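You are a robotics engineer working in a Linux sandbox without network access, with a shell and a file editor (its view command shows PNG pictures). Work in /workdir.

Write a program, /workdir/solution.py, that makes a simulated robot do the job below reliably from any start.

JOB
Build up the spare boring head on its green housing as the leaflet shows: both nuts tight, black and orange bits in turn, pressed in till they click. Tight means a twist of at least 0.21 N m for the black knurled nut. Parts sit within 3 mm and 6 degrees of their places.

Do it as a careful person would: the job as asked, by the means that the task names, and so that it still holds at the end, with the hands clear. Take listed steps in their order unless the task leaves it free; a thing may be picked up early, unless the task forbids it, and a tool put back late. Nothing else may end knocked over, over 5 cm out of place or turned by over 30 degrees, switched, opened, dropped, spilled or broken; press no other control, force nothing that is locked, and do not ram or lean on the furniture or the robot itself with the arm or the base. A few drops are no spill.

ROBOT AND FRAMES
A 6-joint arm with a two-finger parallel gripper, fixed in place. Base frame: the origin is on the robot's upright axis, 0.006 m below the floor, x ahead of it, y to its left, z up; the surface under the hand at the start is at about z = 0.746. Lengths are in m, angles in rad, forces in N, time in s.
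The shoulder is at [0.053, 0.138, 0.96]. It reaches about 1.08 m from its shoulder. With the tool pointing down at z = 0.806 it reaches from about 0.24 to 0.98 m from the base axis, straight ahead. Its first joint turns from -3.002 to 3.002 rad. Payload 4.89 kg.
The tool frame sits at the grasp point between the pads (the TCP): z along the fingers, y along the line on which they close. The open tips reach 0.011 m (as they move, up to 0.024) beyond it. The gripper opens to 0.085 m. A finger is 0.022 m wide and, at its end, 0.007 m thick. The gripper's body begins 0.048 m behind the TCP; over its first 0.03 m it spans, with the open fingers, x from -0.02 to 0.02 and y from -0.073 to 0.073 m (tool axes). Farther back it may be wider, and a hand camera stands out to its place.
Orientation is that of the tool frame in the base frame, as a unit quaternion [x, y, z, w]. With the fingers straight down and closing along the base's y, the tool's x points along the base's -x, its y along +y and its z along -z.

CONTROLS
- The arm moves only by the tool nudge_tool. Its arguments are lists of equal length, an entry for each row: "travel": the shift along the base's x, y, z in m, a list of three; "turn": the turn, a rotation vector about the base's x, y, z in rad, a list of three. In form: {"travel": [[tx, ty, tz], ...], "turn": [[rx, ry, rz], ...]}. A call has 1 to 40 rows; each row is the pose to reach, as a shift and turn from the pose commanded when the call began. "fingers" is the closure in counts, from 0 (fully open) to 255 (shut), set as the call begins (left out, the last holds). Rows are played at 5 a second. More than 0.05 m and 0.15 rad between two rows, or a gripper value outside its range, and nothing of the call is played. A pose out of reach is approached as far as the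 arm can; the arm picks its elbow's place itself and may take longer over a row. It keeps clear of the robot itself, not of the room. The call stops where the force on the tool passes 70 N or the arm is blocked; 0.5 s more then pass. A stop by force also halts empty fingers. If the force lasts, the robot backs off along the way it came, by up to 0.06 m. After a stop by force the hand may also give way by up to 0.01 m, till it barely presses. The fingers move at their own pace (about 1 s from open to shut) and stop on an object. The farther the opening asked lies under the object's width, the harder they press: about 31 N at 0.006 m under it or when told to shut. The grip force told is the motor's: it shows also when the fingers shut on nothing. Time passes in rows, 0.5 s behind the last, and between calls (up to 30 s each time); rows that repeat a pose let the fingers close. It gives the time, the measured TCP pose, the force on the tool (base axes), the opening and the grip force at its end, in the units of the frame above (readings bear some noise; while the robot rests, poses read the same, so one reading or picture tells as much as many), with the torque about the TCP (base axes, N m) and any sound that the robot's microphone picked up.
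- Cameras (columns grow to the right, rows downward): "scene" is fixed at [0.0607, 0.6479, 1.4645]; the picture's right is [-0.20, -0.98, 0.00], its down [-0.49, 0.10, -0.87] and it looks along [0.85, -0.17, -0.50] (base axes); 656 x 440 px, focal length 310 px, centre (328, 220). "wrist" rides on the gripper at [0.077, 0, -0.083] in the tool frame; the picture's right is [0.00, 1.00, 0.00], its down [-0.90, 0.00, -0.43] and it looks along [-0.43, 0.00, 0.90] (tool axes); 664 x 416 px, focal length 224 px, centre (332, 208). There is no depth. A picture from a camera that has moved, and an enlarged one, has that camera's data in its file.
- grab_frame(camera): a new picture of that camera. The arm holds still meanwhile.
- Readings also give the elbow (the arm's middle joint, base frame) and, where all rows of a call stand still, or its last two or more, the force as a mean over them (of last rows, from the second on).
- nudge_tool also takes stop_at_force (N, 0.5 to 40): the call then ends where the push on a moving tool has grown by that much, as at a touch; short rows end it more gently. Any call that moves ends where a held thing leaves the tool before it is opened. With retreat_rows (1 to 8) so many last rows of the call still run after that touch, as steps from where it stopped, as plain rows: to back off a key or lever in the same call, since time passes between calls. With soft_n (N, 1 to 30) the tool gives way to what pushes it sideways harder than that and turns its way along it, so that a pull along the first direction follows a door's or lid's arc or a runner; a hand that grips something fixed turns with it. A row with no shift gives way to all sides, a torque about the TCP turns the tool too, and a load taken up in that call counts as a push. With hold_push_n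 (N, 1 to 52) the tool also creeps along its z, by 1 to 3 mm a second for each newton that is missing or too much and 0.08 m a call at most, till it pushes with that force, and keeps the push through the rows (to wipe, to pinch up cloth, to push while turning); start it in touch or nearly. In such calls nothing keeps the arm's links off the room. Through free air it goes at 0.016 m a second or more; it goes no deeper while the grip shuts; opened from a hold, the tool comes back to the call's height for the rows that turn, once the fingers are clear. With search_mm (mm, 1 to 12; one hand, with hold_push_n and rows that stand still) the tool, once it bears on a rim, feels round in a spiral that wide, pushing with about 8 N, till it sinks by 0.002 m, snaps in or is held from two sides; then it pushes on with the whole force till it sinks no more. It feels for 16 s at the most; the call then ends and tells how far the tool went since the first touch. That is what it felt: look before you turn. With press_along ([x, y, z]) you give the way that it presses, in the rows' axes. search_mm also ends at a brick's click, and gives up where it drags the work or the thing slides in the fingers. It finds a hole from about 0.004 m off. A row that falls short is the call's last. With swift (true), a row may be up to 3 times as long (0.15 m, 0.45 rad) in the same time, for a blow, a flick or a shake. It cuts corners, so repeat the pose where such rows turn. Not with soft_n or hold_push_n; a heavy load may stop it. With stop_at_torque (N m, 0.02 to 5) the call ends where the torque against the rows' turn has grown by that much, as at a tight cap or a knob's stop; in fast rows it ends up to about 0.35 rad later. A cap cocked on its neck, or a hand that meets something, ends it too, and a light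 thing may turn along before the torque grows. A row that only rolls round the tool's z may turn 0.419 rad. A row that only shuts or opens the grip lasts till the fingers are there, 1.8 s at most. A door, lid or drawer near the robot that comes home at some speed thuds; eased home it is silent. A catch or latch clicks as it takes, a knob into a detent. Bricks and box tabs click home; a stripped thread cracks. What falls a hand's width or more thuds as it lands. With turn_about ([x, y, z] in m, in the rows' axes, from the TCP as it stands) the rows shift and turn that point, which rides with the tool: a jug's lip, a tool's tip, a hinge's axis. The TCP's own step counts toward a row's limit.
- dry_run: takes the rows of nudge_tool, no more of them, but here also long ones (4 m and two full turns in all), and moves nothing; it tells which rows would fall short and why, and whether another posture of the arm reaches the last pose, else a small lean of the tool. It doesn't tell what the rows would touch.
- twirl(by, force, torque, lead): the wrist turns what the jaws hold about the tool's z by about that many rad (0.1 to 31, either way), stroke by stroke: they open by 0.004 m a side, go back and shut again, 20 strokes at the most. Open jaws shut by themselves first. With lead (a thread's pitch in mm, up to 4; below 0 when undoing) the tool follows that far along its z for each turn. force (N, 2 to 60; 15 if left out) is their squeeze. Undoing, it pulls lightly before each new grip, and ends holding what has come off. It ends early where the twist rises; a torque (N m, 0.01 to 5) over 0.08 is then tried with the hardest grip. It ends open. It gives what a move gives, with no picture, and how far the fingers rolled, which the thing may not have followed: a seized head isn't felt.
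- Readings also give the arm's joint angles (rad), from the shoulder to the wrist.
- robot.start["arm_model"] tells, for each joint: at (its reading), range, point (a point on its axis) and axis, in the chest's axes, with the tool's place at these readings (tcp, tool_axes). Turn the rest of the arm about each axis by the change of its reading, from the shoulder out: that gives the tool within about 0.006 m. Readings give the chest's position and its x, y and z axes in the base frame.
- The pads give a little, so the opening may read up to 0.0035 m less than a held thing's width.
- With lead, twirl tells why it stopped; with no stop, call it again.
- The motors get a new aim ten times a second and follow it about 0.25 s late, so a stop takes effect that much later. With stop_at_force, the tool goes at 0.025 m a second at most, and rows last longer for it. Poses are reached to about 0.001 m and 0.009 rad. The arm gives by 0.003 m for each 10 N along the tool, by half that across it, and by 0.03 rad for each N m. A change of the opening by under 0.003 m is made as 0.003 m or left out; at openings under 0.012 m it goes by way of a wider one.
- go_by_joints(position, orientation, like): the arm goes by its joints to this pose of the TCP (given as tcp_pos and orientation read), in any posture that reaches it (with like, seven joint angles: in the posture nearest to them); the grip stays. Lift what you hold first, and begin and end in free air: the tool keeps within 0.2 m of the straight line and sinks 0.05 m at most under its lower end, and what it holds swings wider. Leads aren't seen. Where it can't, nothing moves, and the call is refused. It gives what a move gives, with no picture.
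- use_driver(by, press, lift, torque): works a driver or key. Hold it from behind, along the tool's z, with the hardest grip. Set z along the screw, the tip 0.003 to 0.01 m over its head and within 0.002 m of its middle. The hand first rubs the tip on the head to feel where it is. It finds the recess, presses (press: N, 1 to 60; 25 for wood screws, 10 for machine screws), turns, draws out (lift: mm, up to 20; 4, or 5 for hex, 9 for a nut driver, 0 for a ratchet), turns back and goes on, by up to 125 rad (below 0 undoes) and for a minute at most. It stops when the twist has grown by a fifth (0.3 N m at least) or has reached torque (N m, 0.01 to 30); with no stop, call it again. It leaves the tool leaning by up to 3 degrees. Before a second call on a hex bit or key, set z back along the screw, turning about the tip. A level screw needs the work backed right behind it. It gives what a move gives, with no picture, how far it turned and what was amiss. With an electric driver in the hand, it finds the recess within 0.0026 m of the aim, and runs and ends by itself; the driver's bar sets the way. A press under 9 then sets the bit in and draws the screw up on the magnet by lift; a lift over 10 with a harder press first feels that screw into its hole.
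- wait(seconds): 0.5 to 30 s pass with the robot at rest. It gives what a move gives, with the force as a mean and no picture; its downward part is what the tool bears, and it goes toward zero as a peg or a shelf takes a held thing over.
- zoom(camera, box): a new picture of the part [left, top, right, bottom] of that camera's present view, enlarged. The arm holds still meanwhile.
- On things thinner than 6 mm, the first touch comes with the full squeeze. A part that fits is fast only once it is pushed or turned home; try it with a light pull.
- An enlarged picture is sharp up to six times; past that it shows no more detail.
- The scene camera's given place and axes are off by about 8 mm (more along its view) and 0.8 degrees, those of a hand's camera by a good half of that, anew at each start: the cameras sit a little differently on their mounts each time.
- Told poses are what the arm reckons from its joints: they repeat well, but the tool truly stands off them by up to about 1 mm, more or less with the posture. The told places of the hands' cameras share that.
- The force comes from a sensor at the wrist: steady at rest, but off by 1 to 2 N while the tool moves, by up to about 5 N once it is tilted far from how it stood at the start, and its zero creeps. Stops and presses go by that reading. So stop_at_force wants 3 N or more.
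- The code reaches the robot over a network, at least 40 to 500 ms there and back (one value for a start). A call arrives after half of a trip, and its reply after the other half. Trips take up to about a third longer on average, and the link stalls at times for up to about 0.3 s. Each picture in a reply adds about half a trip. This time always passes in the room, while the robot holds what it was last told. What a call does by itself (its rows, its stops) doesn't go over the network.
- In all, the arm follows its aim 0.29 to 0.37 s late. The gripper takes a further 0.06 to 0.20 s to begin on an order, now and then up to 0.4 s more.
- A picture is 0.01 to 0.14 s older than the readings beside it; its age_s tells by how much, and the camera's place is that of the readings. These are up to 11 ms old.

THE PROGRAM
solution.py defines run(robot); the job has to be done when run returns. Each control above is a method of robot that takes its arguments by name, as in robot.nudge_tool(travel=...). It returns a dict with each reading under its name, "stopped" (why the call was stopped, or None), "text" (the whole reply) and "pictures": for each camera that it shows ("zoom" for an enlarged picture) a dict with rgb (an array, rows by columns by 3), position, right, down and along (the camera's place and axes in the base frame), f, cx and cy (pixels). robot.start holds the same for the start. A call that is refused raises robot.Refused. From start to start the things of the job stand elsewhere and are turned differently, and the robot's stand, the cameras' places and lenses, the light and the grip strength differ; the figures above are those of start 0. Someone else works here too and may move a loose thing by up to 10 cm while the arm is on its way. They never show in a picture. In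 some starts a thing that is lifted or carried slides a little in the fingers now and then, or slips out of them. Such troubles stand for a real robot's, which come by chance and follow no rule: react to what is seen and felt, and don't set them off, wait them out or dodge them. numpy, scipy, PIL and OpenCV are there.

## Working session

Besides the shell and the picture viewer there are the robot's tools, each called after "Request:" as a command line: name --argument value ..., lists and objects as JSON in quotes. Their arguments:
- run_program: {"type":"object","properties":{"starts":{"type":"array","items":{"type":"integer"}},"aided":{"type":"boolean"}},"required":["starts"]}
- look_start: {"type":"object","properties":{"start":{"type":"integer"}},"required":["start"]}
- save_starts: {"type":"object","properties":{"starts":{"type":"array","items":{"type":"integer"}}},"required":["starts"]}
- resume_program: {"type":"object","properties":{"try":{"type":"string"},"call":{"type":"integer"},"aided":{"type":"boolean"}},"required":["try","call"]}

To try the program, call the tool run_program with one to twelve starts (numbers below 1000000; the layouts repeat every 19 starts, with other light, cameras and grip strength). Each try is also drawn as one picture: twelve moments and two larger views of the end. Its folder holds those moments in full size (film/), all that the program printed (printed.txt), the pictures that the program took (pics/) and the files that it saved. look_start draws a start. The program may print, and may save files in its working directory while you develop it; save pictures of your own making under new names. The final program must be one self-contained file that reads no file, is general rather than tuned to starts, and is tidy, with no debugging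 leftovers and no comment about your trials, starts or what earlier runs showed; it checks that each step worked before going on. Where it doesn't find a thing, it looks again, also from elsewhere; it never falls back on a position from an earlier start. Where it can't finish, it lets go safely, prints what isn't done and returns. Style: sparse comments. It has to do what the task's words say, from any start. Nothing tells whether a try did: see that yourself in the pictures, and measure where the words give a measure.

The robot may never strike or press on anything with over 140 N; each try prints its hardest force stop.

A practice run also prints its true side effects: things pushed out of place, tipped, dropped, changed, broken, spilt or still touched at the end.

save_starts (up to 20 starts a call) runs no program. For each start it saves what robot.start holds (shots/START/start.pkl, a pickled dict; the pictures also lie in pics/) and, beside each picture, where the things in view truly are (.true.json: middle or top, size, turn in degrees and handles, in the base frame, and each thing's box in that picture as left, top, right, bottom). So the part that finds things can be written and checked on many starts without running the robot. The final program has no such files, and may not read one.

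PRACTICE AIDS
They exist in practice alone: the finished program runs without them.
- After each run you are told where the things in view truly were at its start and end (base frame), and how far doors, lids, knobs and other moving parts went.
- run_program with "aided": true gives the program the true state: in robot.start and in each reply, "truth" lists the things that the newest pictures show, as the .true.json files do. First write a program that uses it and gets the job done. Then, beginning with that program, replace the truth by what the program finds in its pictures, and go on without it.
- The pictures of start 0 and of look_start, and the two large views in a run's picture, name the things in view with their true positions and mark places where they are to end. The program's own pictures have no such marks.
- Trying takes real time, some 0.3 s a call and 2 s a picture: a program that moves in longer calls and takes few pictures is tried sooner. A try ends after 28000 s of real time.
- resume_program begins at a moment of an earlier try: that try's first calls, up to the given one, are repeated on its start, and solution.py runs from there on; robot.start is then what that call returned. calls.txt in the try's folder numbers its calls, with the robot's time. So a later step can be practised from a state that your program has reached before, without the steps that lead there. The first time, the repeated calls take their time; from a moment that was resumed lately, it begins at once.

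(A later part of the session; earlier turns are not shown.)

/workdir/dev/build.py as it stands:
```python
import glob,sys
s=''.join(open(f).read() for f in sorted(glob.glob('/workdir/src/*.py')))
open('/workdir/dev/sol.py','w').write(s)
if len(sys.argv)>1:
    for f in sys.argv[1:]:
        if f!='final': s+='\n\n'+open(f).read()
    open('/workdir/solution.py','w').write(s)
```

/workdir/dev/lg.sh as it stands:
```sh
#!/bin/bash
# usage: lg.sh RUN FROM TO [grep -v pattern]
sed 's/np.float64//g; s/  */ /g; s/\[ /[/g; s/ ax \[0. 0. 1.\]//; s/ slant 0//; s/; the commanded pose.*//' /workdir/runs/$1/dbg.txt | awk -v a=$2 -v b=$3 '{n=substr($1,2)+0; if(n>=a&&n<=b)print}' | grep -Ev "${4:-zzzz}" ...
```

View /workdir/runs/027_start118/film.png

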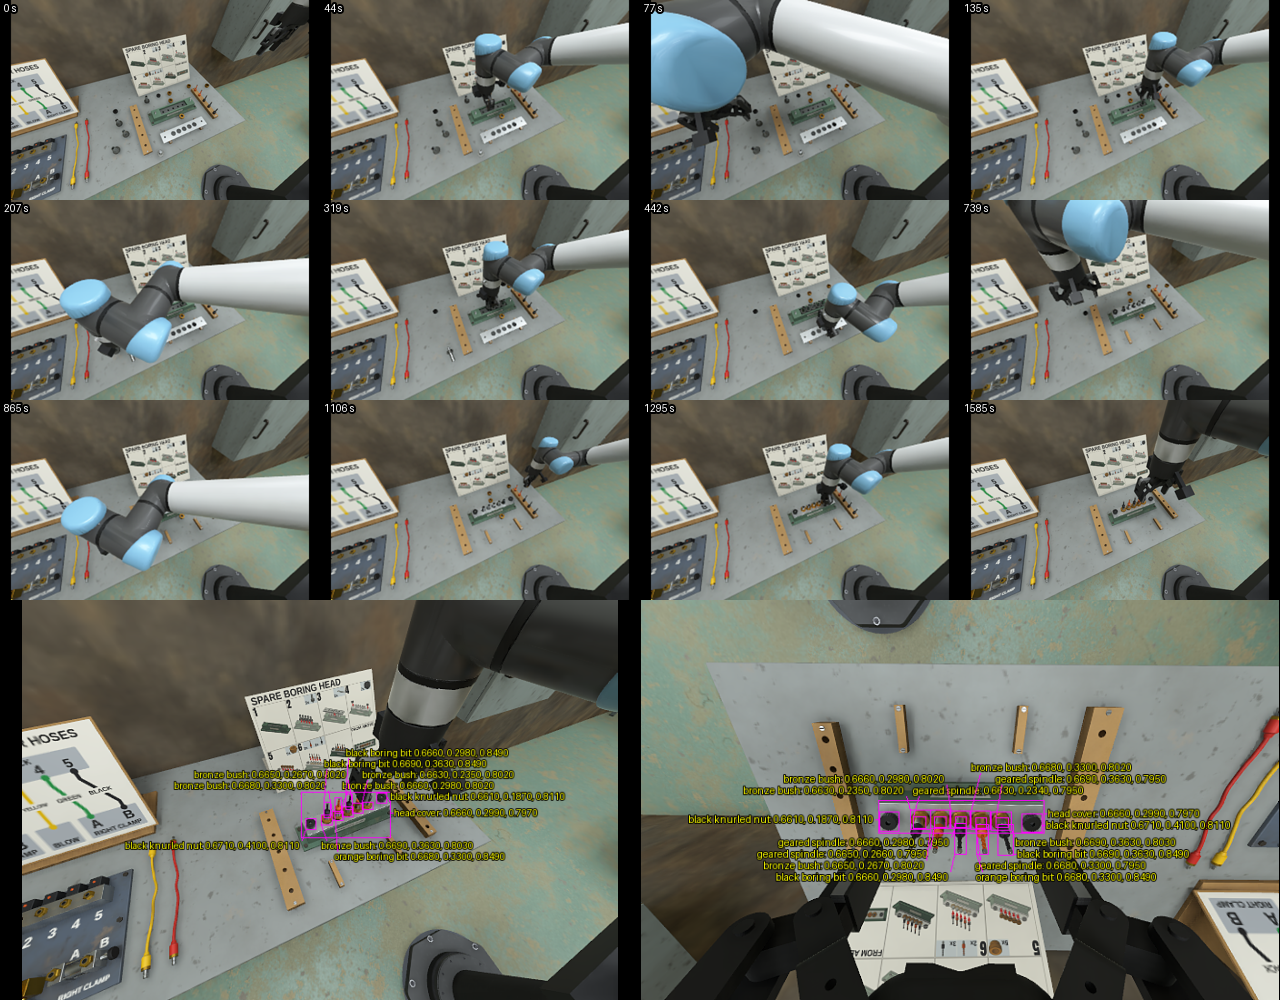

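Request:
run_program --starts '[122,123,124,125,126,127]' --aided false

```text
start 122: the program ran to its end; ended at 1176 s after 770 calls; force stops 0; side effects: none; picture: runs/028_start122/film.png
truly, at the start (base frame, m): geared spindle middle [0.653, 0.57, 0.774], turned -72.0 degrees; geared spindle middle [0.483, 0.354, 0.774], turned -31.0 degrees; geared spindle middle [0.595, 0.499, 0.774], turned -92.0 degrees; geared spindle middle [0.574, 0.158, 0.774], turned -73.0 degrees; geared spindle middle [0.655, 0.463, 0.774], turned 167.0 degrees; head cover middle [0.512, 0.184, 0.76], turned -95.0 degrees; bronze bush middle [0.443, -0.046, 0.748], turned 95.0 degrees; bronze bush middle [0.565, 0.023, 0.748], turned 67.0 degrees; bronze bush middle [0.773, 0.001, 0.748], turned 79.0 degrees; bronze bush middle [0.725, -0.164, 0.748], turned 130.0 degrees; bronze bush middle [0.441, 0.112, 0.748], turned 122.0 degrees; black knurled nut middle [0.716, 0.133, 0.747], turned 58.0 degrees; black knurled nut middle [0.746, 0.254, 0.747], turned 170.0 degrees; black boring bit middle [0.507, -0.027, 0.781], turned -95.0 degrees; orange boring bit middle [0.651, -0.04, 0.781], turned -95.0 degrees; black boring bit middle [0.555, -0.031, 0.781], turned -95.0 degrees
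truly, at the end (base frame, m): geared spindle middle [0.647, 0.235, 0.794], turned -102.0 degrees; geared spindle middle [0.639, 0.14, 0.794], turned -100.0 degrees; geared spindle middle [0.642, 0.172, 0.794], turned -123.0 degrees; geared spindle middle [0.636, 0.109, 0.794], turned -79.0 degrees; geared spindle middle [0.645, 0.204, 0.794], turned 145.0 degrees; head cover middle [0.642, 0.172, 0.796], turned -95.0 degrees; bronze bush middle [0.647, 0.236, 0.801], turned 146.0 degrees; bronze bush middle [0.636, 0.108, 0.801], turned 136.0 degrees; bronze bush middle [0.642, 0.172, 0.801], turned 138.0 degrees; bronze bush middle [0.645, 0.204, 0.801], turned -140.0 degrees; bronze bush middle [0.639, 0.14, 0.801], turned -139.0 degrees; black knurled nut middle [0.632, 0.06, 0.809], turned 25.0 degrees; black knurled nut middle [0.652, 0.284, 0.809], turned 167.0 degrees; black boring bit middle [0.647, 0.236, 0.848], turned -61.0 degrees; orange boring bit middle [0.645, 0.204, 0.848], turned -54.0 degrees; black boring bit middle [0.642, 0.172, 0.848], turned -65.0 degrees
The boring head is built up.

start 123: the program ran to its end; ended at 1539 s after 915 calls; force stops 0; side effects: none; picture: runs/028_start123/film.png
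truly, at the start (base frame, m): geared spindle middle [0.615, 0.255, 0.779], turned 64.0 degrees; geared spindle middle [0.406, 0.633, 0.779], turned 110.0 degrees; geared spindle middle [0.668, 0.534, 0.763], turned -78.0 degrees; geared spindle middle [0.559, 0.424, 0.779], turned -53.0 degrees; geared spindle middle [0.368, 0.571, 0.779], turned 121.0 degrees; head cover middle [0.38, 0.267, 0.765], turned -83.0 degrees; bronze bush middle [0.622, 0.132, 0.753], turned -144.0 degrees; bronze bush middle [0.363, 0.08, 0.753], turned -112.0 degrees; bronze bush middle [0.37, -0.028, 0.753], turned 60.0 degrees; bronze bush middle [0.77, 0.025, 0.753], turned 86.0 degrees; bronze bush middle [0.456, 0.253, 0.753], turned -83.0 degrees; black knurled nut middle [0.601, 0.629, 0.752], turned 72.0 degrees; black knurled nut middle [0.308, 0.523, 0.752], turned 75.0 degrees; black boring bit middle [0.418, 0.06, 0.786], turned -83.0 degrees; orange boring bit middle [0.561, 0.077, 0.786], turned -83.0 degrees; black boring bit middle [0.466, 0.066, 0.786], turned -83.0 degrees
truly, at the end (base frame, m): geared spindle middle [0.517, 0.219, 0.799], turned 102.0 degrees; geared spindle middle [0.506, 0.314, 0.799], turned 78.0 degrees; geared spindle middle [0.502, 0.346, 0.799], turned -137.0 degrees; geared spindle middle [0.509, 0.282, 0.799], turned -68.0 degrees; geared spindle middle [0.513, 0.25, 0.799], turned 88.0 degrees; head cover middle [0.51, 0.282, 0.801], turned -83.0 degrees; bronze bush middle [0.509, 0.283, 0.806], turned -118.0 degrees; bronze bush middle [0.513, 0.25, 0.806], turned -56.0 degrees; bronze bush middle [0.502, 0.346, 0.806], turned 119.0 degrees; bronze bush middle [0.506, 0.314, 0.806], turned 130.0 degrees; bronze bush middle [0.517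, 0.219, 0.806], turned 37.0 degrees; black knurled nut middle [0.497, 0.393, 0.814], turned 59.0 degrees; black knurled nut middle [0.522, 0.171, 0.814], turned 28.0 degrees; black boring bit middle [0.502, 0.346, 0.853], turned -53.0 degrees; orange boring bit middle [0.506, 0.314, 0.853], turned -23.0 degrees; black boring bit middle [0.509, 0.282, 0.853], turned -54.0 degrees
Trying again: the spindle isn't properly in the fingers.
Trying again: the orange bit isn't properly in the fingers.
The boring head is built up.

start 124: the program ran to its end; ended at 1378 s after 793 calls; force stops 0; side effects: none; picture: runs/028_start124/film.png
truly, at the start (base frame, m): geared spindle middle [0.518, 0.313, 0.767], turned 131.0 degrees; geared spindle middle [0.769, 0.341, 0.767], turned 79.0 degrees; geared spindle middle [0.836, 0.556, 0.767], turned -148.0 degrees; geared spindle middle [0.758, 0.217, 0.767], turned -15.0 degrees; geared spindle middle [0.835, 0.339, 0.767], turned 117.0 degrees; head cover middle [0.581, 0.262, 0.753], turned -90.0 degrees; bronze bush middle [0.679, -0.092, 0.741], turned -2.0 degrees; bronze bush middle [0.518, -0.069, 0.741], turned 47.0 degrees; bronze bush middle [0.658, 0.0, 0.741], turned -64.0 degrees; bronze bush middle [0.861, 0.104, 0.741], turned -40.0 degrees; bronze bush middle [0.861, 0.045, 0.741], turned 68.0 degrees; black knurled nut middle [0.612, 0.54, 0.74], turned -101.0 degrees; black knurled nut middle [0.649, 0.329, 0.74], turned 161.0 degrees; black boring bit middle [0.594, 0.052, 0.774], turned -90.0 degrees; orange boring bit middle [0.738, 0.052, 0.774], turned -90.0 degrees; black boring bit middle [0.642, 0.052, 0.774], turned -90.0 degrees
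truly, at the end (base frame, m): geared spindle middle [0.71, 0.198, 0.787], turned 116.0 degrees; geared spindle middle [0.711, 0.326, 0.787], turned 63.0 degrees; geared spindle middle [0.711, 0.294, 0.787], turned -125.0 degrees; geared spindle middle [0.711, 0.23, 0.787], turned 38.0 degrees; geared spindle middle [0.711, 0.262, 0.787], turned 107.0 degrees; head cover middle [0.711, 0.262, 0.789], turned -90.0 degrees; bronze bush middle [0.711, 0.262, 0.794], turned 64.0 degrees; bronze bush middle [0.711, 0.326, 0.794], turned 152.0 degrees; bronze bush middle [0.711, 0.294, 0.794], turned -31.0 degrees; bronze bush middle [0.711, 0.198, 0.794], turned 32.0 degrees; bronze bush middle [0.711, 0.23, 0.794], turned 128.0 degrees; black knurled nut middle [0.711, 0.15, 0.802], turned -141.0 degrees; black knurled nut middle [0.711, 0.374, 0.802], turned 152.0 degrees; black boring bit middle [0.711, 0.326, 0.841], turned -75.0 degrees; orange boring bit middle [0.711, 0.294, 0.841], turned -42.0 degrees; black boring bit middle [0.711, 0.262, 0.841], turned -71.0 degrees
Trying again: the bush isn't properly in the fingers.
The boring head is built up.

start 125: the program ran to its end; ended at 1631 s after 1015 calls; force stops 0; side effects: none; picture: runs/028_start125/film.png
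truly, at the start (base frame, m): geared spindle middle [0.604, 0.335, 0.781], turned -28.0 degrees; geared spindle middle [0.588, 0.159, 0.781], turned 22.0 degrees; geared spindle middle [0.471, 0.633, 0.781], turned -159.0 degrees; geared spindle middle [0.521, 0.546, 0.781], turned -166.0 degrees; geared spindle middle [0.798, 0.171, 0.781], turned -162.0 degrees; head cover middle [0.521, 0.258, 0.767], turned -90.0 degrees; bronze bush middle [0.651, -0.035, 0.756], turned -68.0 degrees; bronze bush middle [0.588, 0.244, 0.756], turned -164.0 degrees; bronze bush middle [0.911, 0.002, 0.756], turned 19.0 degrees; bronze bush middle [0.806, 0.076, 0.756], turned -116.0 degrees; bronze bush middle [0.536, -0.008, 0.756], turned -66.0 degrees; black knurled nut middle [0.815, 0.57, 0.755], turned -2.0 degrees; black knurled nut middle [0.726, 0.629, 0.755], turned 154.0 degrees; black boring bit middle [0.535, 0.048, 0.788], turned -90.0 degrees; orange boring bit middle [0.679, 0.048, 0.788], turned -90.0 degrees; black boring bit middle [0.583, 0.048, 0.788], turned -90.0 degrees
truly, at the end (base frame, m): geared spindle middle [0.651, 0.322, 0.801], turned -82.0 degrees; geared spindle middle [0.651, 0.195, 0.801], turned 27.0 degrees; geared spindle middle [0.651, 0.258, 0.801], turned 147.0 degrees; geared spindle middle [0.651, 0.226, 0.801], turned 112.0 degrees; geared spindle middle [0.651, 0.29, 0.801], turned -155.0 degrees; head cover middle [0.651, 0.258, 0.803], turned -90.0 degrees; bronze bush middle [0.651, 0.258, 0.808], turned -36.0 degrees; bronze bush middle [0.651, 0.29, 0.808], turned 126.0 degrees; bronze bush middle [0.651, 0.194, 0.808], turned 28.0 degrees; bronze bush middle [0.651, 0.226, 0.808], turned -61.0 degrees; bronze bush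 middle [0.651, 0.322, 0.808], turned -31.0 degrees; black knurled nut middle [0.651, 0.146, 0.817], turned -26.0 degrees; black knurled nut middle [0.65, 0.37, 0.817], turned 93.0 degrees; black boring bit middle [0.651, 0.322, 0.855], turned -55.0 degrees; orange boring bit middle [0.651, 0.29, 0.855], turned -49.0 degrees; black boring bit middle [0.651, 0.259, 0.855], turned -77.0 degrees
Trying again: the nut isn't properly in the fingers.
Trying again: the nut isn't properly in the fingers.
Trying again: the nut isn't properly in the fingers.
The boring head is built up.

start 126: the program ran to its end; ended at 1293 s after 785 calls; force stops 0; side effects: none; picture: runs/028_start126/film.png
truly, at the start (base frame, m): geared spindle middle [0.174, 0.621, 0.768], turned 153.0 degrees; geared spindle middle [0.087, 0.304, 0.768], turned -157.0 degrees; geared spindle middle [0.439, 0.482, 0.768], turned 120.0 degrees; geared spindle middle [0.156, 0.25, 0.768], turned -119.0 degrees; geared spindle middle [0.548, 0.58, 0.768], turned 170.0 degrees; head cover middle [0.467, 0.304, 0.754], turned 3.0 degrees; bronze bush middle [0.685, 0.608, 0.742], turned 121.0 degrees; bronze bush middle [0.664, 0.261, 0.742], turned -11.0 degrees; bronze bush middle [0.561, 0.239, 0.742], turned -170.0 degrees; bronze bush middle [0.801, 0.552, 0.742], turned -111.0 degrees; bronze bush middle [0.55, 0.525, 0.742], turned -39.0 degrees; black knurled nut middle [0.117, 0.533, 0.741], turned 62.0 degrees; black knurled nut middle [0.436, 0.543, 0.741], turned -10.0 degrees; black boring bit middle [0.676, 0.33, 0.775], turned 3.0 degrees; orange boring bit middle [0.668, 0.473, 0.775], turned 3.0 degrees; black boring bit middle [0.674, 0.378, 0.775],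 turned 3.0 degrees
truly, at the end (base frame, m): geared spindle middle [0.46, 0.434, 0.788], turned 119.0 degrees; geared spindle middle [0.492, 0.436, 0.788], turned 131.0 degrees; geared spindle middle [0.397, 0.431, 0.788], turned 70.0 degrees; geared spindle middle [0.525, 0.438, 0.788], turned -139.0 degrees; geared spindle middle [0.428, 0.432, 0.788], turned 166.0 degrees; head cover middle [0.461, 0.434, 0.79], turned 3.0 degrees; bronze bush middle [0.492, 0.436, 0.795], turned 121.0 degrees; bronze bush middle [0.428, 0.432, 0.795], turned 29.0 degrees; bronze bush middle [0.397, 0.43, 0.795], turned 120.0 degrees; bronze bush middle [0.524, 0.438, 0.795], turned -61.0 degrees; bronze bush middle [0.46, 0.434, 0.795], turned -45.0 degrees; black knurled nut middle [0.348, 0.428, 0.803], turned 26.0 degrees; black knurled nut middle [0.572, 0.44, 0.803], turned -32.0 degrees; black boring bit middle [0.397, 0.431, 0.842], turned 14.0 degrees; orange boring bit middle [0.428, 0.432, 0.842], turned -76.0 degrees; black boring bit middle [0.461, 0.434, 0.842], turned -8.0 degrees
The boring head is built up.

start 127: the program ran to its end; ended at 1598 s after 915 calls; force stops 0; side effects: none; picture: runs/028_start127/film.png
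truly, at the start (base frame, m): geared spindle middle [0.48, 0.552, 0.782], turned -33.0 degrees; geared spindle middle [0.366, 0.338, 0.782], turned -102.0 degrees; geared spindle middle [0.55, 0.572, 0.782], turned -103.0 degrees; geared spindle middle [0.444, 0.631, 0.782], turned -177.0 degrees; geared spindle middle [0.633, 0.572, 0.782], turned -28.0 degrees; head cover middle [0.433, 0.255, 0.768], turned -92.0 degrees; bronze bush middle [0.646, 0.17, 0.756], turned -80.0 degrees; bronze bush middle [0.708, -0.04, 0.756], turned 71.0 degrees; bronze bush middle [0.661, 0.093, 0.756], turned -108.0 degrees; bronze bush middle [0.658, 0.232, 0.756], turned 38.0 degrees; bronze bush middle [0.426, -0.03, 0.756], turned -93.0 degrees; black knurled nut middle [0.386, 0.452, 0.755], turned -158.0 degrees; black knurled nut middle [0.698, 0.339, 0.755], turned 104.0 degrees; black boring bit middle [0.441, 0.045, 0.789], turned -92.0 degrees; orange boring bit middle [0.585, 0.041, 0.789], turned -92.0 degrees; black boring bit middle [0.489, 0.043, 0.789], turned -92.0 degrees
truly, at the end (base frame, m): geared spindle middle [0.563, 0.219, 0.802], turned -113.0 degrees; geared spindle middle [0.561, 0.188, 0.802], turned -128.0 degrees; geared spindle middle [0.565, 0.283, 0.802], turned -167.0 degrees; geared spindle middle [0.563, 0.251, 0.802], turned 141.0 degrees; geared spindle middle [0.566, 0.315, 0.802], turned -47.0 degrees; head cover middle [0.564, 0.252, 0.804], turned -92.0 degrees; bronze bush middle [0.563, 0.251, 0.809], turned -45.0 degrees; bronze bush middle [0.562, 0.219, 0.809], turned 141.0 degrees; bronze bush middle [0.565, 0.283, 0.809], turned -71.0 degrees; bronze bush middle [0.561, 0.188, 0.809], turned -146.0 degrees; bronze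 bush middle [0.566, 0.315, 0.809], turned -50.0 degrees; black knurled nut middle [0.567, 0.363, 0.817], turned 178.0 degrees; black knurled nut middle [0.56, 0.139, 0.817], turned 84.0 degrees; black boring bit middle [0.566, 0.315, 0.856], turned -53.0 degrees; orange boring bit middle [0.565, 0.283, 0.856], turned -32.0 degrees; black boring bit middle [0.563, 0.251, 0.856], turned -62.0 degrees
Trying again: the spindle isn't properly in the fingers.
Trying again: the nut isn't properly in the fingers.
Trying again: the bush isn't properly in the fingers.
The boring head is built up.
```

```bash
cd /workdir && cat > dev/ends.py <<'E'
import sys,glob,cv2,numpy as np
ims=[]
for d in sorted(sum((glob.glob('/workdir/runs/%s_*'%r) for r in sys.argv[1:]),[])):
    f=max(glob.glob(d+'/pics/*_zoom.png'),key=lambda f:int(f.split('/')[-1].split('_')[0]))
    im=cv2.resize(cv2.imread(f),(400,250),interpolation=cv2.INTER_AREA); cv2.putText(im,d.split('start')[1],(3,16),0,.6,(0,255,255),2); ims.append(im)
ims+=[0*ims[0]]*(-len(ims)%3)
cv2.imwrite('/workdir/a.png',np.vstack([np.hstack(ims[k:k+3]) for k in range(0,len(ims),3)]))
E
python3 dev/ends.py 027 028; cmp solution.py dev/final_a.py
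```

```text
(no output)
```

View /workdir/a.png

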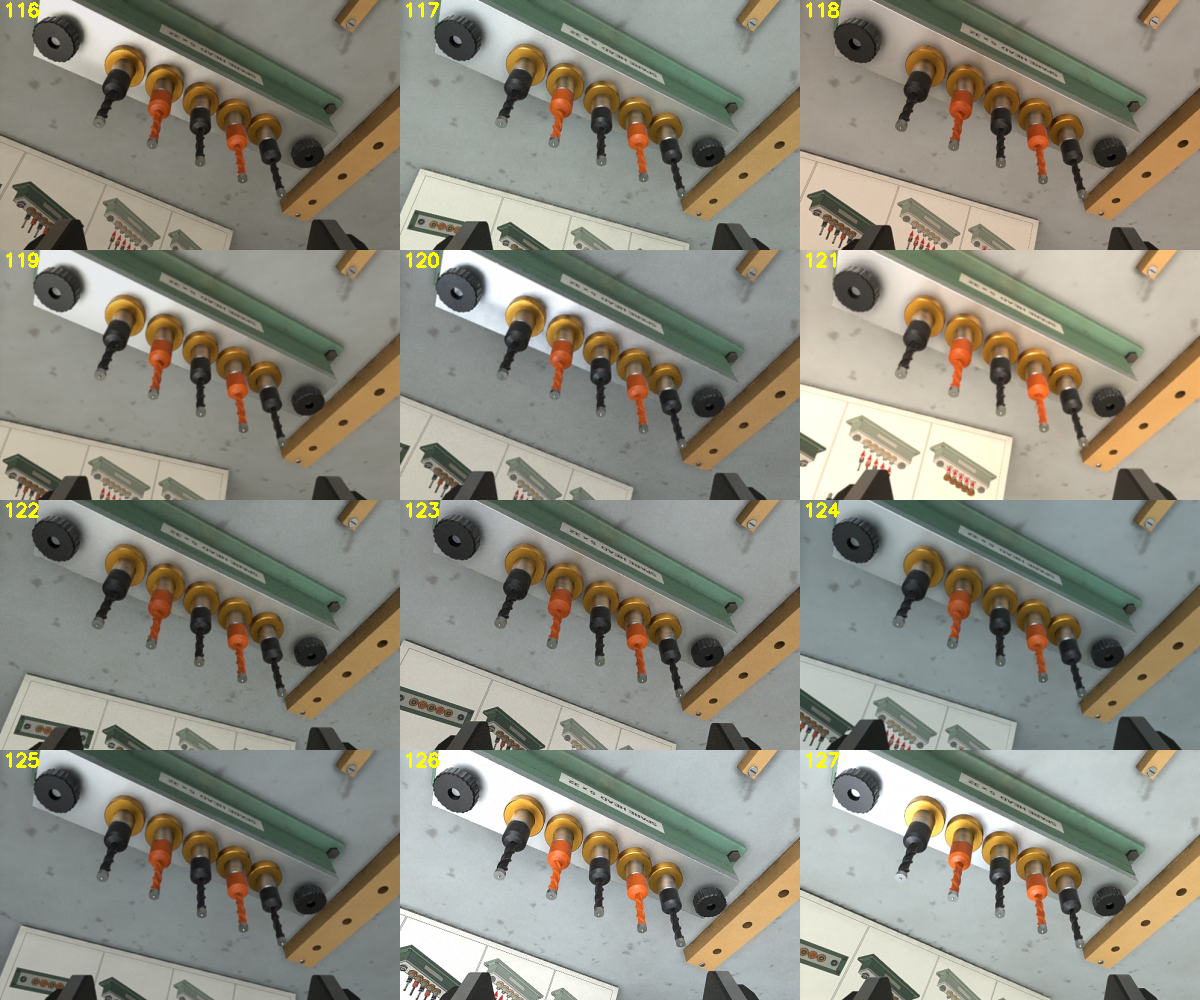

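Request:
run_program --starts '[128,129,130,131,132,133,134]' --aided false

```text
start 128: the program ran to its end; ended at 1380 s after 890 calls; force stops 0; side effects: none; picture: runs/029_start128/film.png
truly, at the start (base frame, m): geared spindle middle [0.469, 0.403, 0.778], turned -58.0 degrees; geared spindle middle [0.426, 0.672, 0.778], turned 110.0 degrees; geared spindle middle [0.681, 0.281, 0.778], turned 73.0 degrees; geared spindle middle [0.606, 0.263, 0.778], turned 45.0 degrees; geared spindle middle [0.575, 0.475, 0.778], turned 178.0 degrees; head cover middle [0.415, 0.296, 0.764], turned -83.0 degrees; bronze bush middle [0.64, 0.009, 0.752], turned -90.0 degrees; bronze bush middle [0.725, 0.043, 0.752], turned -176.0 degrees; bronze bush middle [0.399, 0.114, 0.752], turned 162.0 degrees; bronze bush middle [0.578, 0.148, 0.752], turned -172.0 degrees; bronze bush middle [0.712, 0.192, 0.752], turned -179.0 degrees; black knurled nut middle [0.651, 0.469, 0.751], turned 49.0 degrees; black knurled nut middle [0.428, 0.599, 0.751], turned -102.0 degrees; black boring bit middle [0.454, 0.089, 0.785], turned -83.0 degrees; orange boring bit middle [0.597, 0.106, 0.785], turned -83.0 degrees; black boring bit middle [0.501, 0.095, 0.785], turned -83.0 degrees
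truly, at the end (base frame, m): geared spindle middle [0.552, 0.248, 0.798], turned -74.0 degrees; geared spindle middle [0.536, 0.375, 0.798], turned -87.0 degrees; geared spindle middle [0.544, 0.311, 0.798], turned 68.0 degrees; geared spindle middle [0.548, 0.28, 0.798], turned -5.0 degrees; geared spindle middle [0.54, 0.343, 0.798], turned 168.0 degrees; head cover middle [0.544, 0.312, 0.8], turned -83.0 degrees; bronze bush middle [0.548, 0.28, 0.804], turned -27.0 degrees; bronze bush middle [0.54, 0.343, 0.804], turned -131.0 degrees; bronze bush middle [0.536, 0.375, 0.804], turned -149.0 degrees; bronze bush middle [0.552, 0.248, 0.804], turned -127.0 degrees; bronze bush middle [0.544, 0.311, 0.804], turned -119.0 degrees; black knurled nut middle [0.557, 0.2, 0.813], turned -139.0 degrees; black knurled nut middle [0.53, 0.422, 0.813], turned -123.0 degrees; black boring bit middle [0.536, 0.375, 0.852], turned -53.0 degrees; orange boring bit middle [0.54, 0.343, 0.852], turned -11.0 degrees; black boring bit middle [0.544, 0.311, 0.852], turned -53.0 degrees
Trying again: the spindle isn't properly in the fingers.
Trying again: the bush isn't properly in the fingers.
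The boring head is built up.

start 129: the program ran to its end; ended at 1358 s after 790 calls; force stops 0; side effects: none; picture: runs/029_start129/film.png
truly, at the start (base frame, m): geared spindle middle [0.538, 0.657, 0.782], turned 178.0 degrees; geared spindle middle [0.665, 0.535, 0.77], turned -147.0 degrees; geared spindle middle [0.827, 0.404, 0.782], turned 172.0 degrees; geared spindle middle [0.783, 0.298, 0.782], turned -164.0 degrees; geared spindle middle [0.778, 0.457, 0.782], turned -174.0 degrees; head cover middle [0.564, 0.364, 0.768], turned -86.0 degrees; bronze bush middle [0.708, 0.056, 0.756], turned -15.0 degrees; bronze bush middle [0.548, 0.036, 0.756], turned 151.0 degrees; bronze bush middle [0.851, 0.24, 0.756], turned 141.0 degrees; bronze bush middle [0.633, 0.352, 0.756], turned -148.0 degrees; bronze bush middle [0.786, 0.243, 0.756], turned 51.0 degrees; black knurled nut middle [0.57, 0.74, 0.756], turned 122.0 degrees; black knurled nut middle [0.834, 0.485, 0.756], turned -156.0 degrees; black boring bit middle [0.593, 0.156, 0.789], turned -86.0 degrees; orange boring bit middle [0.737, 0.166, 0.789], turned -86.0 degrees; black boring bit middle [0.641, 0.159, 0.789], turned -86.0 degrees
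truly, at the end (base frame, m): geared spindle middle [0.695, 0.341, 0.802], turned 153.0 degrees; geared spindle middle [0.689, 0.437, 0.802], turned -126.0 degrees; geared spindle middle [0.691, 0.405, 0.802], turned 177.0 degrees; geared spindle middle [0.698, 0.31, 0.802], turned -167.0 degrees; geared spindle middle [0.693, 0.373, 0.802], turned 177.0 degrees; head cover middle [0.693, 0.374, 0.804], turned -86.0 degrees; bronze bush middle [0.691, 0.405, 0.809], turned 34.0 degrees; bronze bush middle [0.688, 0.437, 0.809], turned -114.0 degrees; bronze bush middle [0.696, 0.342, 0.809], turned 155.0 degrees; bronze bush middle [0.693, 0.373, 0.809], turned -29.0 degrees; bronze bush middle [0.698, 0.31, 0.809], turned 123.0 degrees; black knurled nut middle [0.685, 0.485, 0.818], turned 94.0 degrees; black knurled nut middle [0.702, 0.262, 0.818], turned -178.0 degrees; black boring bit middle [0.689, 0.437, 0.856], turned -67.0 degrees; orange boring bit middle [0.691, 0.405, 0.856], turned -37.0 degrees; black boring bit middle [0.693, 0.373, 0.856], turned -66.0 degrees
The boring head is built up.

start 130: the program ran to its end; ended at 1190 s after 760 calls; force stops 0; side effects: none; picture: runs/029_start130/film.png
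truly, at the start (base frame, m): geared spindle middle [0.394, 0.236, 0.781], turned 147.0 degrees; geared spindle middle [0.773, 0.44, 0.781], turned -20.0 degrees; geared spindle middle [0.725, 0.216, 0.781], turned -121.0 degrees; geared spindle middle [0.765, 0.368, 0.781], turned 123.0 degrees; geared spindle middle [0.687, 0.312, 0.781], turned -4.0 degrees; head cover middle [0.461, 0.219, 0.767], turned -92.0 degrees; bronze bush middle [0.684, -0.084, 0.755], turned 18.0 degrees; bronze bush middle [0.391, 0.086, 0.755], turned -136.0 degrees; bronze bush middle [0.508, 0.055, 0.755], turned -105.0 degrees; bronze bush middle [0.403, -0.015, 0.755], turned 36.0 degrees; bronze bush middle [0.517, -0.106, 0.755], turned -96.0 degrees; black knurled nut middle [0.601, 0.555, 0.754], turned 71.0 degrees; black knurled nut middle [0.578, 0.491, 0.754], turned 131.0 degrees; black boring bit middle [0.467, 0.009, 0.788], turned -92.0 degrees; orange boring bit middle [0.61, 0.003, 0.788], turned -92.0 degrees; black boring bit middle [0.515, 0.007, 0.788], turned -92.0 degrees
truly, at the end (base frame, m): geared spindle middle [0.589, 0.15, 0.801], turned 134.0 degrees; geared spindle middle [0.594, 0.278, 0.801], turned -30.0 degrees; geared spindle middle [0.59, 0.182, 0.801], turned -174.0 degrees; geared spindle middle [0.593, 0.246, 0.801], turned 112.0 degrees; geared spindle middle [0.591, 0.214, 0.801], turned -2.0 degrees; head cover middle [0.592, 0.215, 0.803], turned -92.0 degrees; bronze bush middle [0.589, 0.15, 0.808], turned 42.0 degrees; bronze bush middle [0.594, 0.278, 0.808], turned -61.0 degrees; bronze bush middle [0.591, 0.214, 0.808], turned -51.0 degrees; bronze bush middle [0.593, 0.246, 0.808], turned 137.0 degrees; bronze bush middle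 [0.59, 0.182, 0.808], turned -71.0 degrees; black knurled nut middle [0.587, 0.102, 0.816], turned 19.0 degrees; black knurled nut middle [0.596, 0.326, 0.816], turned 100.0 degrees; black boring bit middle [0.594, 0.278, 0.855], turned -62.0 degrees; orange boring bit middle [0.593, 0.246, 0.855], turned -32.0 degrees; black boring bit middle [0.591, 0.214, 0.855], turned -63.0 degrees
The boring head is built up.

start 131: the program ran to its end; ended at 1293 s after 854 calls; force stops 0; side effects: none; picture: runs/029_start131/film.png
truly, at the start (base frame, m): geared spindle middle [0.542, 0.714, 0.778], turned 109.0 degrees; geared spindle middle [0.415, 0.455, 0.778], turned 121.0 degrees; geared spindle middle [0.645, 0.465, 0.778], turned -50.0 degrees; geared spindle middle [0.502, 0.604, 0.778], turned 45.0 degrees; geared spindle middle [0.621, 0.635, 0.778], turned 62.0 degrees; head cover middle [0.482, 0.306, 0.764], turned -90.0 degrees; bronze bush middle [0.663, 0.022, 0.752], turned 162.0 degrees; bronze bush middle [0.68, 0.246, 0.752], turned -161.0 degrees; bronze bush middle [0.712, 0.149, 0.752], turned -47.0 degrees; bronze bush middle [0.662, -0.042, 0.752], turned 41.0 degrees; bronze bush middle [0.737, 0.357, 0.752], turned -142.0 degrees; black knurled nut middle [0.545, 0.462, 0.751], turned -40.0 degrees; black knurled nut middle [0.756, 0.582, 0.751], turned 43.0 degrees; black boring bit middle [0.495, 0.096, 0.785], turned -90.0 degrees; orange boring bit middle [0.639, 0.096, 0.785], turned -90.0 degrees; black boring bit middle [0.543, 0.096, 0.785], turned -90.0 degrees
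truly, at the end (base frame, m): geared spindle middle [0.612, 0.37, 0.798], turned 112.0 degrees; geared spindle middle [0.612, 0.242, 0.798], turned 100.0 degrees; geared spindle middle [0.611, 0.274, 0.798], turned -19.0 degrees; geared spindle middle [0.612, 0.306, 0.798], turned 14.0 degrees; geared spindle middle [0.612, 0.338, 0.798], turned 39.0 degrees; head cover middle [0.612, 0.306, 0.8], turned -90.0 degrees; bronze bush middle [0.612, 0.338, 0.804], turned -120.0 degrees; bronze bush middle [0.612, 0.242, 0.804], turned -45.0 degrees; bronze bush middle [0.612, 0.306, 0.804], turned -25.0 degrees; bronze bush middle [0.612, 0.37, 0.804], turned 141.0 degrees; bronze bush middle [0.611, 0.274, 0.804], turned -140.0 degrees; black knurled nut middle [0.611, 0.194, 0.813], turned -79.0 degrees; black knurled nut middle [0.612, 0.418, 0.813], turned 28.0 degrees; black boring bit middle [0.612, 0.37, 0.852], turned -71.0 degrees; orange boring bit middle [0.612, 0.338, 0.852], turned -30.0 degrees; black boring bit middle [0.612, 0.306, 0.852], turned -71.0 degrees
Trying again: the cover isn't properly in the fingers.
The boring head is built up.

start 132: the program ran to its end; ended at 1459 s after 749 calls; force stops 0; side effects: none; picture: runs/029_start132/film.png
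truly, at the start (base frame, m): geared spindle middle [0.516, 0.6, 0.772], turned -144.0 degrees; geared spindle middle [0.348, 0.203, 0.772], turned -59.0 degrees; geared spindle middle [0.64, 0.54, 0.772], turned 117.0 degrees; geared spindle middle [0.474, 0.133, 0.772], turned -125.0 degrees; geared spindle middle [0.629, 0.357, 0.772], turned -105.0 degrees; head cover middle [0.411, 0.224, 0.758], turned -90.0 degrees; bronze bush middle [0.643, 0.157, 0.747], turned 105.0 degrees; bronze bush middle [0.764, -0.049, 0.747], turned 71.0 degrees; bronze bush middle [0.605, -0.08, 0.747], turned 128.0 degrees; bronze bush middle [0.416, -0.049, 0.747], turned -177.0 degrees; bronze bush middle [0.686, 0.02, 0.747], turned 77.0 degrees; black knurled nut middle [0.551, 0.534, 0.746], turned -100.0 degrees; black knurled nut middle [0.458, 0.536, 0.746], turned 33.0 degrees; black boring bit middle [0.424, 0.014, 0.779], turned -90.0 degrees; orange boring bit middle [0.568, 0.014, 0.779], turned -90.0 degrees; black boring bit middle [0.472, 0.014, 0.779], turned -90.0 degrees
truly, at the end (base frame, m): geared spindle middle [0.54, 0.256, 0.792], turned -174.0 degrees; geared spindle middle [0.541, 0.16, 0.792], turned -65.0 degrees; geared spindle middle [0.541, 0.288, 0.792], turned 97.0 degrees; geared spindle middle [0.541, 0.192, 0.792], turned -166.0 degrees; geared spindle middle [0.541, 0.224, 0.792], turned -115.0 degrees; head cover middle [0.541, 0.224, 0.794], turned -90.0 degrees; bronze bush middle [0.54, 0.256, 0.799], turned 131.0 degrees; bronze bush middle [0.541, 0.16, 0.799], turned 140.0 degrees; bronze bush middle [0.541, 0.288, 0.799], turned -138.0 degrees; bronze bush middle [0.541, 0.224, 0.799], turned -133.0 degrees; bronze bush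 middle [0.541, 0.192, 0.799], turned 146.0 degrees; black knurled nut middle [0.541, 0.112, 0.808], turned -153.0 degrees; black knurled nut middle [0.541, 0.336, 0.808], turned 9.0 degrees; black boring bit middle [0.541, 0.288, 0.846], turned -60.0 degrees; orange boring bit middle [0.541, 0.256, 0.846], turned -30.0 degrees; black boring bit middle [0.541, 0.224, 0.846], turned -60.0 degrees
The boring head is built up.

start 133: the program ran to its end; ended at 1680 s after 1038 calls; force stops 0; side effects: none; picture: runs/029_start133/film.png
truly, at the start (base frame, m): geared spindle middle [0.768, 0.612, 0.781], turned -112.0 degrees; geared spindle middle [0.777, 0.353, 0.781], turned -75.0 degrees; geared spindle middle [0.627, 0.448, 0.781], turned -87.0 degrees; geared spindle middle [0.782, 0.689, 0.781], turned -92.0 degrees; geared spindle middle [0.684, 0.579, 0.781], turned 43.0 degrees; head cover middle [0.543, 0.33, 0.767], turned -92.0 degrees; bronze bush middle [0.819, 0.07, 0.756], turned 64.0 degrees; bronze bush middle [0.478, 0.298, 0.756], turned -97.0 degrees; bronze bush middle [0.65, 0.027, 0.756], turned 51.0 degrees; bronze bush middle [0.605, 0.26, 0.756], turned 92.0 degrees; bronze bush middle [0.769, 0.179, 0.756], turned -158.0 degrees; black knurled nut middle [0.583, 0.717, 0.755], turned 152.0 degrees; black knurled nut middle [0.781, 0.472, 0.755], turned -73.0 degrees; black boring bit middle [0.549, 0.12, 0.788], turned -92.0 degrees; orange boring bit middle [0.693, 0.114, 0.788], turned -92.0 degrees; black boring bit middle [0.597, 0.118, 0.788], turned -92.0 degrees
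truly, at the end (base frame, m): geared spindle middle [0.674, 0.358, 0.801], turned 172.0 degrees; geared spindle middle [0.672, 0.294, 0.801], turned -129.0 degrees; geared spindle middle [0.671, 0.261, 0.801], turned -102.0 degrees; geared spindle middle [0.796, 0.773, 0.76], turned 152.0 degrees; geared spindle middle [0.673, 0.325, 0.801], turned 22.0 degrees; head cover middle [0.543, 0.33, 0.767], turned -92.0 degrees; bronze bush middle [0.819, 0.07, 0.756], turned 64.0 degrees; bronze bush middle [0.478, 0.298, 0.756], turned -97.0 degrees; bronze bush middle [0.65, 0.027, 0.756], turned 51.0 degrees; bronze bush middle [0.605, 0.26, 0.756], turned 92.0 degrees; bronze bush middle [0.769, 0.179, 0.756], turned -158.0 degrees; black knurled nut middle [0.583, 0.717, 0.755], turned 152.0 degrees; black knurled nut middle [0.781, 0.472, 0.755], turned -73.0 degrees; black boring bit middle [0.549, 0.12, 0.788], turned -92.0 degrees; orange boring bit middle [0.693, 0.114, 0.788], turned -92.0 degrees; black boring bit middle [0.597, 0.118, 0.788], turned -92.0 degrees
Trying again: the spindle isn't properly in the fingers.
Trying again: the hand can't get at the spindle.
Trying again: the hand can't get at the spindle.
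Trying again: the hand can't get at the spindle.
Trying again: the hand can't get at the spindle.
Trying again: the hand can't get at the spindle.
Trying again: the hand can't get at the spindle.
Trying again: the hand can't get at the spindle.
Trying again: the hand can't get at the spindle.
Trying again: the hand can't get at the spindle.
Trying again: the hand can't get at the spindle.
Trying again: the hand can't get at the spindle.
Trying again: the hand can't get at the spindle.
Trying again: the hand can't get at the spindle.
Trying again: the hand can't get at the spindle.
Trying again: the hand can't get at the spindle.
Trying again: the hand can't get at the spindle.
Trying again: the hand can't get at the spindle.
Trying again: the hand can't get at the spindle.
Trying again: the hand can't get at the spindle.
Stopping: too many attempts went wrong.
Not fitted: 1 x spindle, 1 x cover, 2 x nut, 5 x bush, 3 x black bit, 2 x orange bit

start 134: the program ran to its end; ended at 1371 s after 817 calls; force stops 0; side effects: none; picture: runs/029_start134/film.png
truly, at the start (base frame, m): geared spindle middle [0.621, 0.449, 0.778], turned -81.0 degrees; geared spindle middle [0.813, 0.541, 0.778], turned 16.0 degrees; geared spindle middle [0.648, 0.722, 0.778], turned -128.0 degrees; geared spindle middle [0.723, 0.757, 0.778], turned 130.0 degrees; geared spindle middle [0.538, 0.758, 0.778], turned 74.0 degrees; head cover middle [0.566, 0.429, 0.764], turned -86.0 degrees; bronze bush middle [0.817, 0.307, 0.752], turned -153.0 degrees; bronze bush middle [0.647, 0.389, 0.753], turned -166.0 degrees; bronze bush middle [0.651, 0.307, 0.752], turned 50.0 degrees; bronze bush middle [0.792, 0.133, 0.752], turned 171.0 degrees; bronze bush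 middle [0.777, 0.373, 0.752], turned -79.0 degrees; black knurled nut middle [0.491, 0.586, 0.752], turned -175.0 degrees; black knurled nut middle [0.817, 0.437, 0.752], turned -167.0 degrees; black boring bit middle [0.596, 0.22, 0.785], turned -86.0 degrees; orange boring bit middle [0.74, 0.231, 0.785], turned -86.0 degrees; black boring bit middle [0.644, 0.224, 0.785], turned -86.0 degrees
truly, at the end (base frame, m): geared spindle middle [0.701, 0.375, 0.798], turned -85.0 degrees; geared spindle middle [0.696, 0.439, 0.798], turned 71.0 degrees; geared spindle middle [0.693, 0.471, 0.798], turned -103.0 degrees; geared spindle middle [0.691, 0.502, 0.798], turned 150.0 degrees; geared spindle middle [0.698, 0.407, 0.798], turned -6.0 degrees; head cover middle [0.696, 0.438, 0.8], turned -86.0 degrees; bronze bush middle [0.696, 0.439, 0.805], turned -138.0 degrees; bronze bush middle [0.698, 0.407, 0.805], turned 121.0 degrees; bronze bush middle [0.701, 0.375, 0.805], turned 124.0 degrees; bronze bush middle [0.691, 0.502, 0.805], turned -138.0 degrees; bronze bush middle [0.694, 0.47, 0.805], turned -25.0 degrees; black knurled nut middle [0.687, 0.55, 0.814], turned 173.0 degrees; black knurled nut middle [0.704, 0.327, 0.814], turned 78.0 degrees; black boring bit middle [0.691, 0.502, 0.852], turned -67.0 degrees; orange boring bit middle [0.693, 0.471, 0.852], turned -37.0 degrees; black boring bit middle [0.696, 0.439, 0.852], turned -66.0 degrees
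Trying again: the nut didn't come tight.
The boring head is built up.
```

```bash
cd /workdir && grep -n "twirl" runs/029_start134/calls.txt | cut -c1-120; awk '{t=$2; if($4=="twirl") print $1, t-p; p=t}' runs/029_start134/calls.txt; for s in 116 117 119 120; do awk '{t=$2; if($4=="twirl") printf "%d:%d ", $1, t-p; p=t} END{print ""}' runs/027_start$s/calls.txt; done; ls runs/029_start134/pics | grep png | awk -F_ '$1>290 && $1<480' | tr '\n' ' '
```

```text
298:298 380.9 s twirl
300:300 446.8 s twirl
302:302 512.7 s twirl
304:304 536.6 s twirl
340:340 600.2 s twirl
342:342 666.8 s twirl
344:344 733.6 s twirl
346:346 750.1 s twirl
376:376 786.1 s twirl
406:406 822.9 s twirl
459:459 899.0 s twirl
298 21.1
300 64.9
302 64.9
304 22.9
340 20.5
342 65.6
344 65.7
346 15.4
376 2.9
406 3
459 13
326:29 328:66 330:68 394:29 396:65 398:68 
300:20 302:65 304:64 306:22 344:29 346:66 348:69 
298:20 300:66 302:72 340:29 342:65 344:72 
296:30 298:67 300:70 339:30 341:67 343:71 
299_zoom.png 303_zoom.png 309_zoom.png 318_zoom.png 327_zoom.png 357_zoom.png 366_zoom.png 374_zoom.png 
```

```bash
cd /workdir && python3 dev/build.py dev/rec.py dev/trace.py && sed -n '346,350p;372,378p;404,412p;455,470p' runs/029_start134/calls.txt | tr '\n' ';'
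```

```text
346 750.1 s twirl;347 751.1 s nudge_tool;348 752.6 s nudge_tool;349 754.1 s nudge_tool;350 755.1 s nudge_tool;372 778.6 s nudge_tool;373 779.6 s nudge_tool;374 780.7 s nudge_tool;375 783.2 s nudge_tool;376 786.1 s twirl;377 787.2 s nudge_tool;378 788.6 s nudge_tool;404 816.8 s nudge_tool;405 819.9 s nudge_tool;406 822.9 s twirl;407 824.0 s nudge_tool;408 825.4 s nudge_tool;409 826.9 s nudge_tool;410 827.9 s nudge_tool;411 829.0 s nudge_tool;412 830.1 s nudge_tool;455 879.9 s nudge_tool;456 880.1 s dry_run;457 883.1 s nudge_tool;458 886.0 s nudge_tool;459 899.0 s twirl;460 900.1 s nudge_tool;461 901.5 s nudge_tool;462 903.6 s nudge_tool;463 904.6 s nudge_tool;464 905.7 s nudge_tool;465 906.8 s nudge_tool;466 907.8 s nudge_tool;467 909.7 s nudge_tool;468 910.7 s nudge_tool;469 912.8 s nudge_tool;470 912.9 s dry_run;
```

Request:
run_program --starts '[134]' --aided true

```text
start 134: the program ran to its end; ended at 1234 s after 708 calls; force stops 0; side effects: none; picture: runs/030_start134/film.png
truly, at the start (base frame, m): geared spindle middle [0.621, 0.449, 0.778], turned -81.0 degrees; geared spindle middle [0.813, 0.541, 0.778], turned 16.0 degrees; geared spindle middle [0.648, 0.722, 0.778], turned -128.0 degrees; geared spindle middle [0.723, 0.757, 0.778], turned 130.0 degrees; geared spindle middle [0.538, 0.758, 0.778], turned 74.0 degrees; head cover middle [0.566, 0.429, 0.764], turned -86.0 degrees; bronze bush middle [0.817, 0.307, 0.752], turned -153.0 degrees; bronze bush middle [0.647, 0.389, 0.753], turned -166.0 degrees; bronze bush middle [0.651, 0.307, 0.752], turned 50.0 degrees; bronze bush middle [0.792, 0.133, 0.752], turned 171.0 degrees; bronze bush middle [0.777, 0.373, 0.752], turned -79.0 degrees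; black knurled nut middle [0.491, 0.586, 0.752], turned -175.0 degrees; black knurled nut middle [0.817, 0.437, 0.752], turned -167.0 degrees; black boring bit middle [0.596, 0.22, 0.785], turned -86.0 degrees; orange boring bit middle [0.74, 0.231, 0.785], turned -86.0 degrees; black boring bit middle [0.644, 0.224, 0.785], turned -86.0 degrees
truly, at the end (base frame, m): geared spindle middle [0.701, 0.375, 0.798], turned -85.0 degrees; geared spindle middle [0.696, 0.439, 0.798], turned 71.0 degrees; geared spindle middle [0.694, 0.47, 0.798], turned -104.0 degrees; geared spindle middle [0.691, 0.503, 0.798], turned 151.0 degrees; geared spindle middle [0.698, 0.406, 0.798], turned -6.0 degrees; head cover middle [0.696, 0.439, 0.8], turned -86.0 degrees; bronze bush middle [0.696, 0.439, 0.805], turned -138.0 degrees; bronze bush middle [0.698, 0.407, 0.805], turned 119.0 degrees; bronze bush middle [0.701, 0.375, 0.805], turned 124.0 degrees; bronze bush middle [0.691, 0.502, 0.805], turned -137.0 degrees; bronze bush middle [0.694, 0.471, 0.805], turned -26.0 degrees; black knurled nut middle [0.687, 0.55, 0.814], turned 173.0 degrees; black knurled nut middle [0.704, 0.327, 0.814], turned -169.0 degrees; black boring bit middle [0.691, 0.503, 0.852], turned -66.0 degrees; orange boring bit middle [0.694, 0.471, 0.852], turned -37.0 degrees; black boring bit middle [0.696, 0.439, 0.852], turned -66.0 degrees
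The boring head is built up.
/workdir/runs/030_start134 calls 708 time 1233.8 cpu 31
```

```bash
cd /workdir && awk '{t=$2; if($4=="twirl") printf "%d:%d ", $1, t-p; p=t} END{print ""}' runs/030_start134/calls.txt; bash dev/lg.sh 030_start134 295 380 "confirm|leave_edge|likeness|settle" | cut -c1-170; cat > solution.py <<'E'
import numpy as np
def show(r): print({k: r.get(k) for k in ('tcp_pos','ft_force','ft_torque','width','stopped','heard')}, r['joint angles'][-1], [(k, v) for k, v in r.items() if 'roll' in k or 'turned' in k])
def run(robot):
    print(robot.start['text'][:600]); show(robot.start)
    for k in range(3):
        r = robot.twirl(by=20, lead=1.5, torque=0.3); show(r)
E
```

```text
298:21 300:66 302:65 304:23 338:20 340:65 342:64 344:22 
[297 362s] lower 6 left 7.2 [-111.6 -0.3 69.2] [-0.3 0.1 0.5]
[304 541s] STOPPED the twist at the wrist rose to the torque asked for
[309 548s] bears_twist True [(0.0, 2.553), (0.01, 2.548), (0.01, -0.094), (0.0, -0.094), (0.0, -0.094), (-0.06, -0.094), (0.28, -0.093), (0.0, -0.084)]
[310 550s] > pick nut ([10.7 120.6 0. ])
[324 568s] take 0.49 [10.7 120.5 0. ] ([10.7 120.5 27.8] yaw 110) clear 18.0 w 0.0271 grip [0.6 0. 27.8] lean 0
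[337 584s] lower 6 left 7.6 [112.1 -0. 69.6] [-0.3 0.3 0.6]
[344 760s] STOPPED the twist at the wrist rose to the torque asked for
[357 776s] bears_twist True [(0.17, -0.182), (0.14, -0.176), (0.17, -0.173), (0.14, -0.169), (0.23, -0.162), (0.21, -0.159), (0.3, -0.154), (0.01, -0.145)]
[375 796s] heights [0.1 -0.1 -0.9] [-0.1 0.3 -0.5] [0.88 0.88]
[375 796s] > pick bush ([312.4 73.2 0. ])
```

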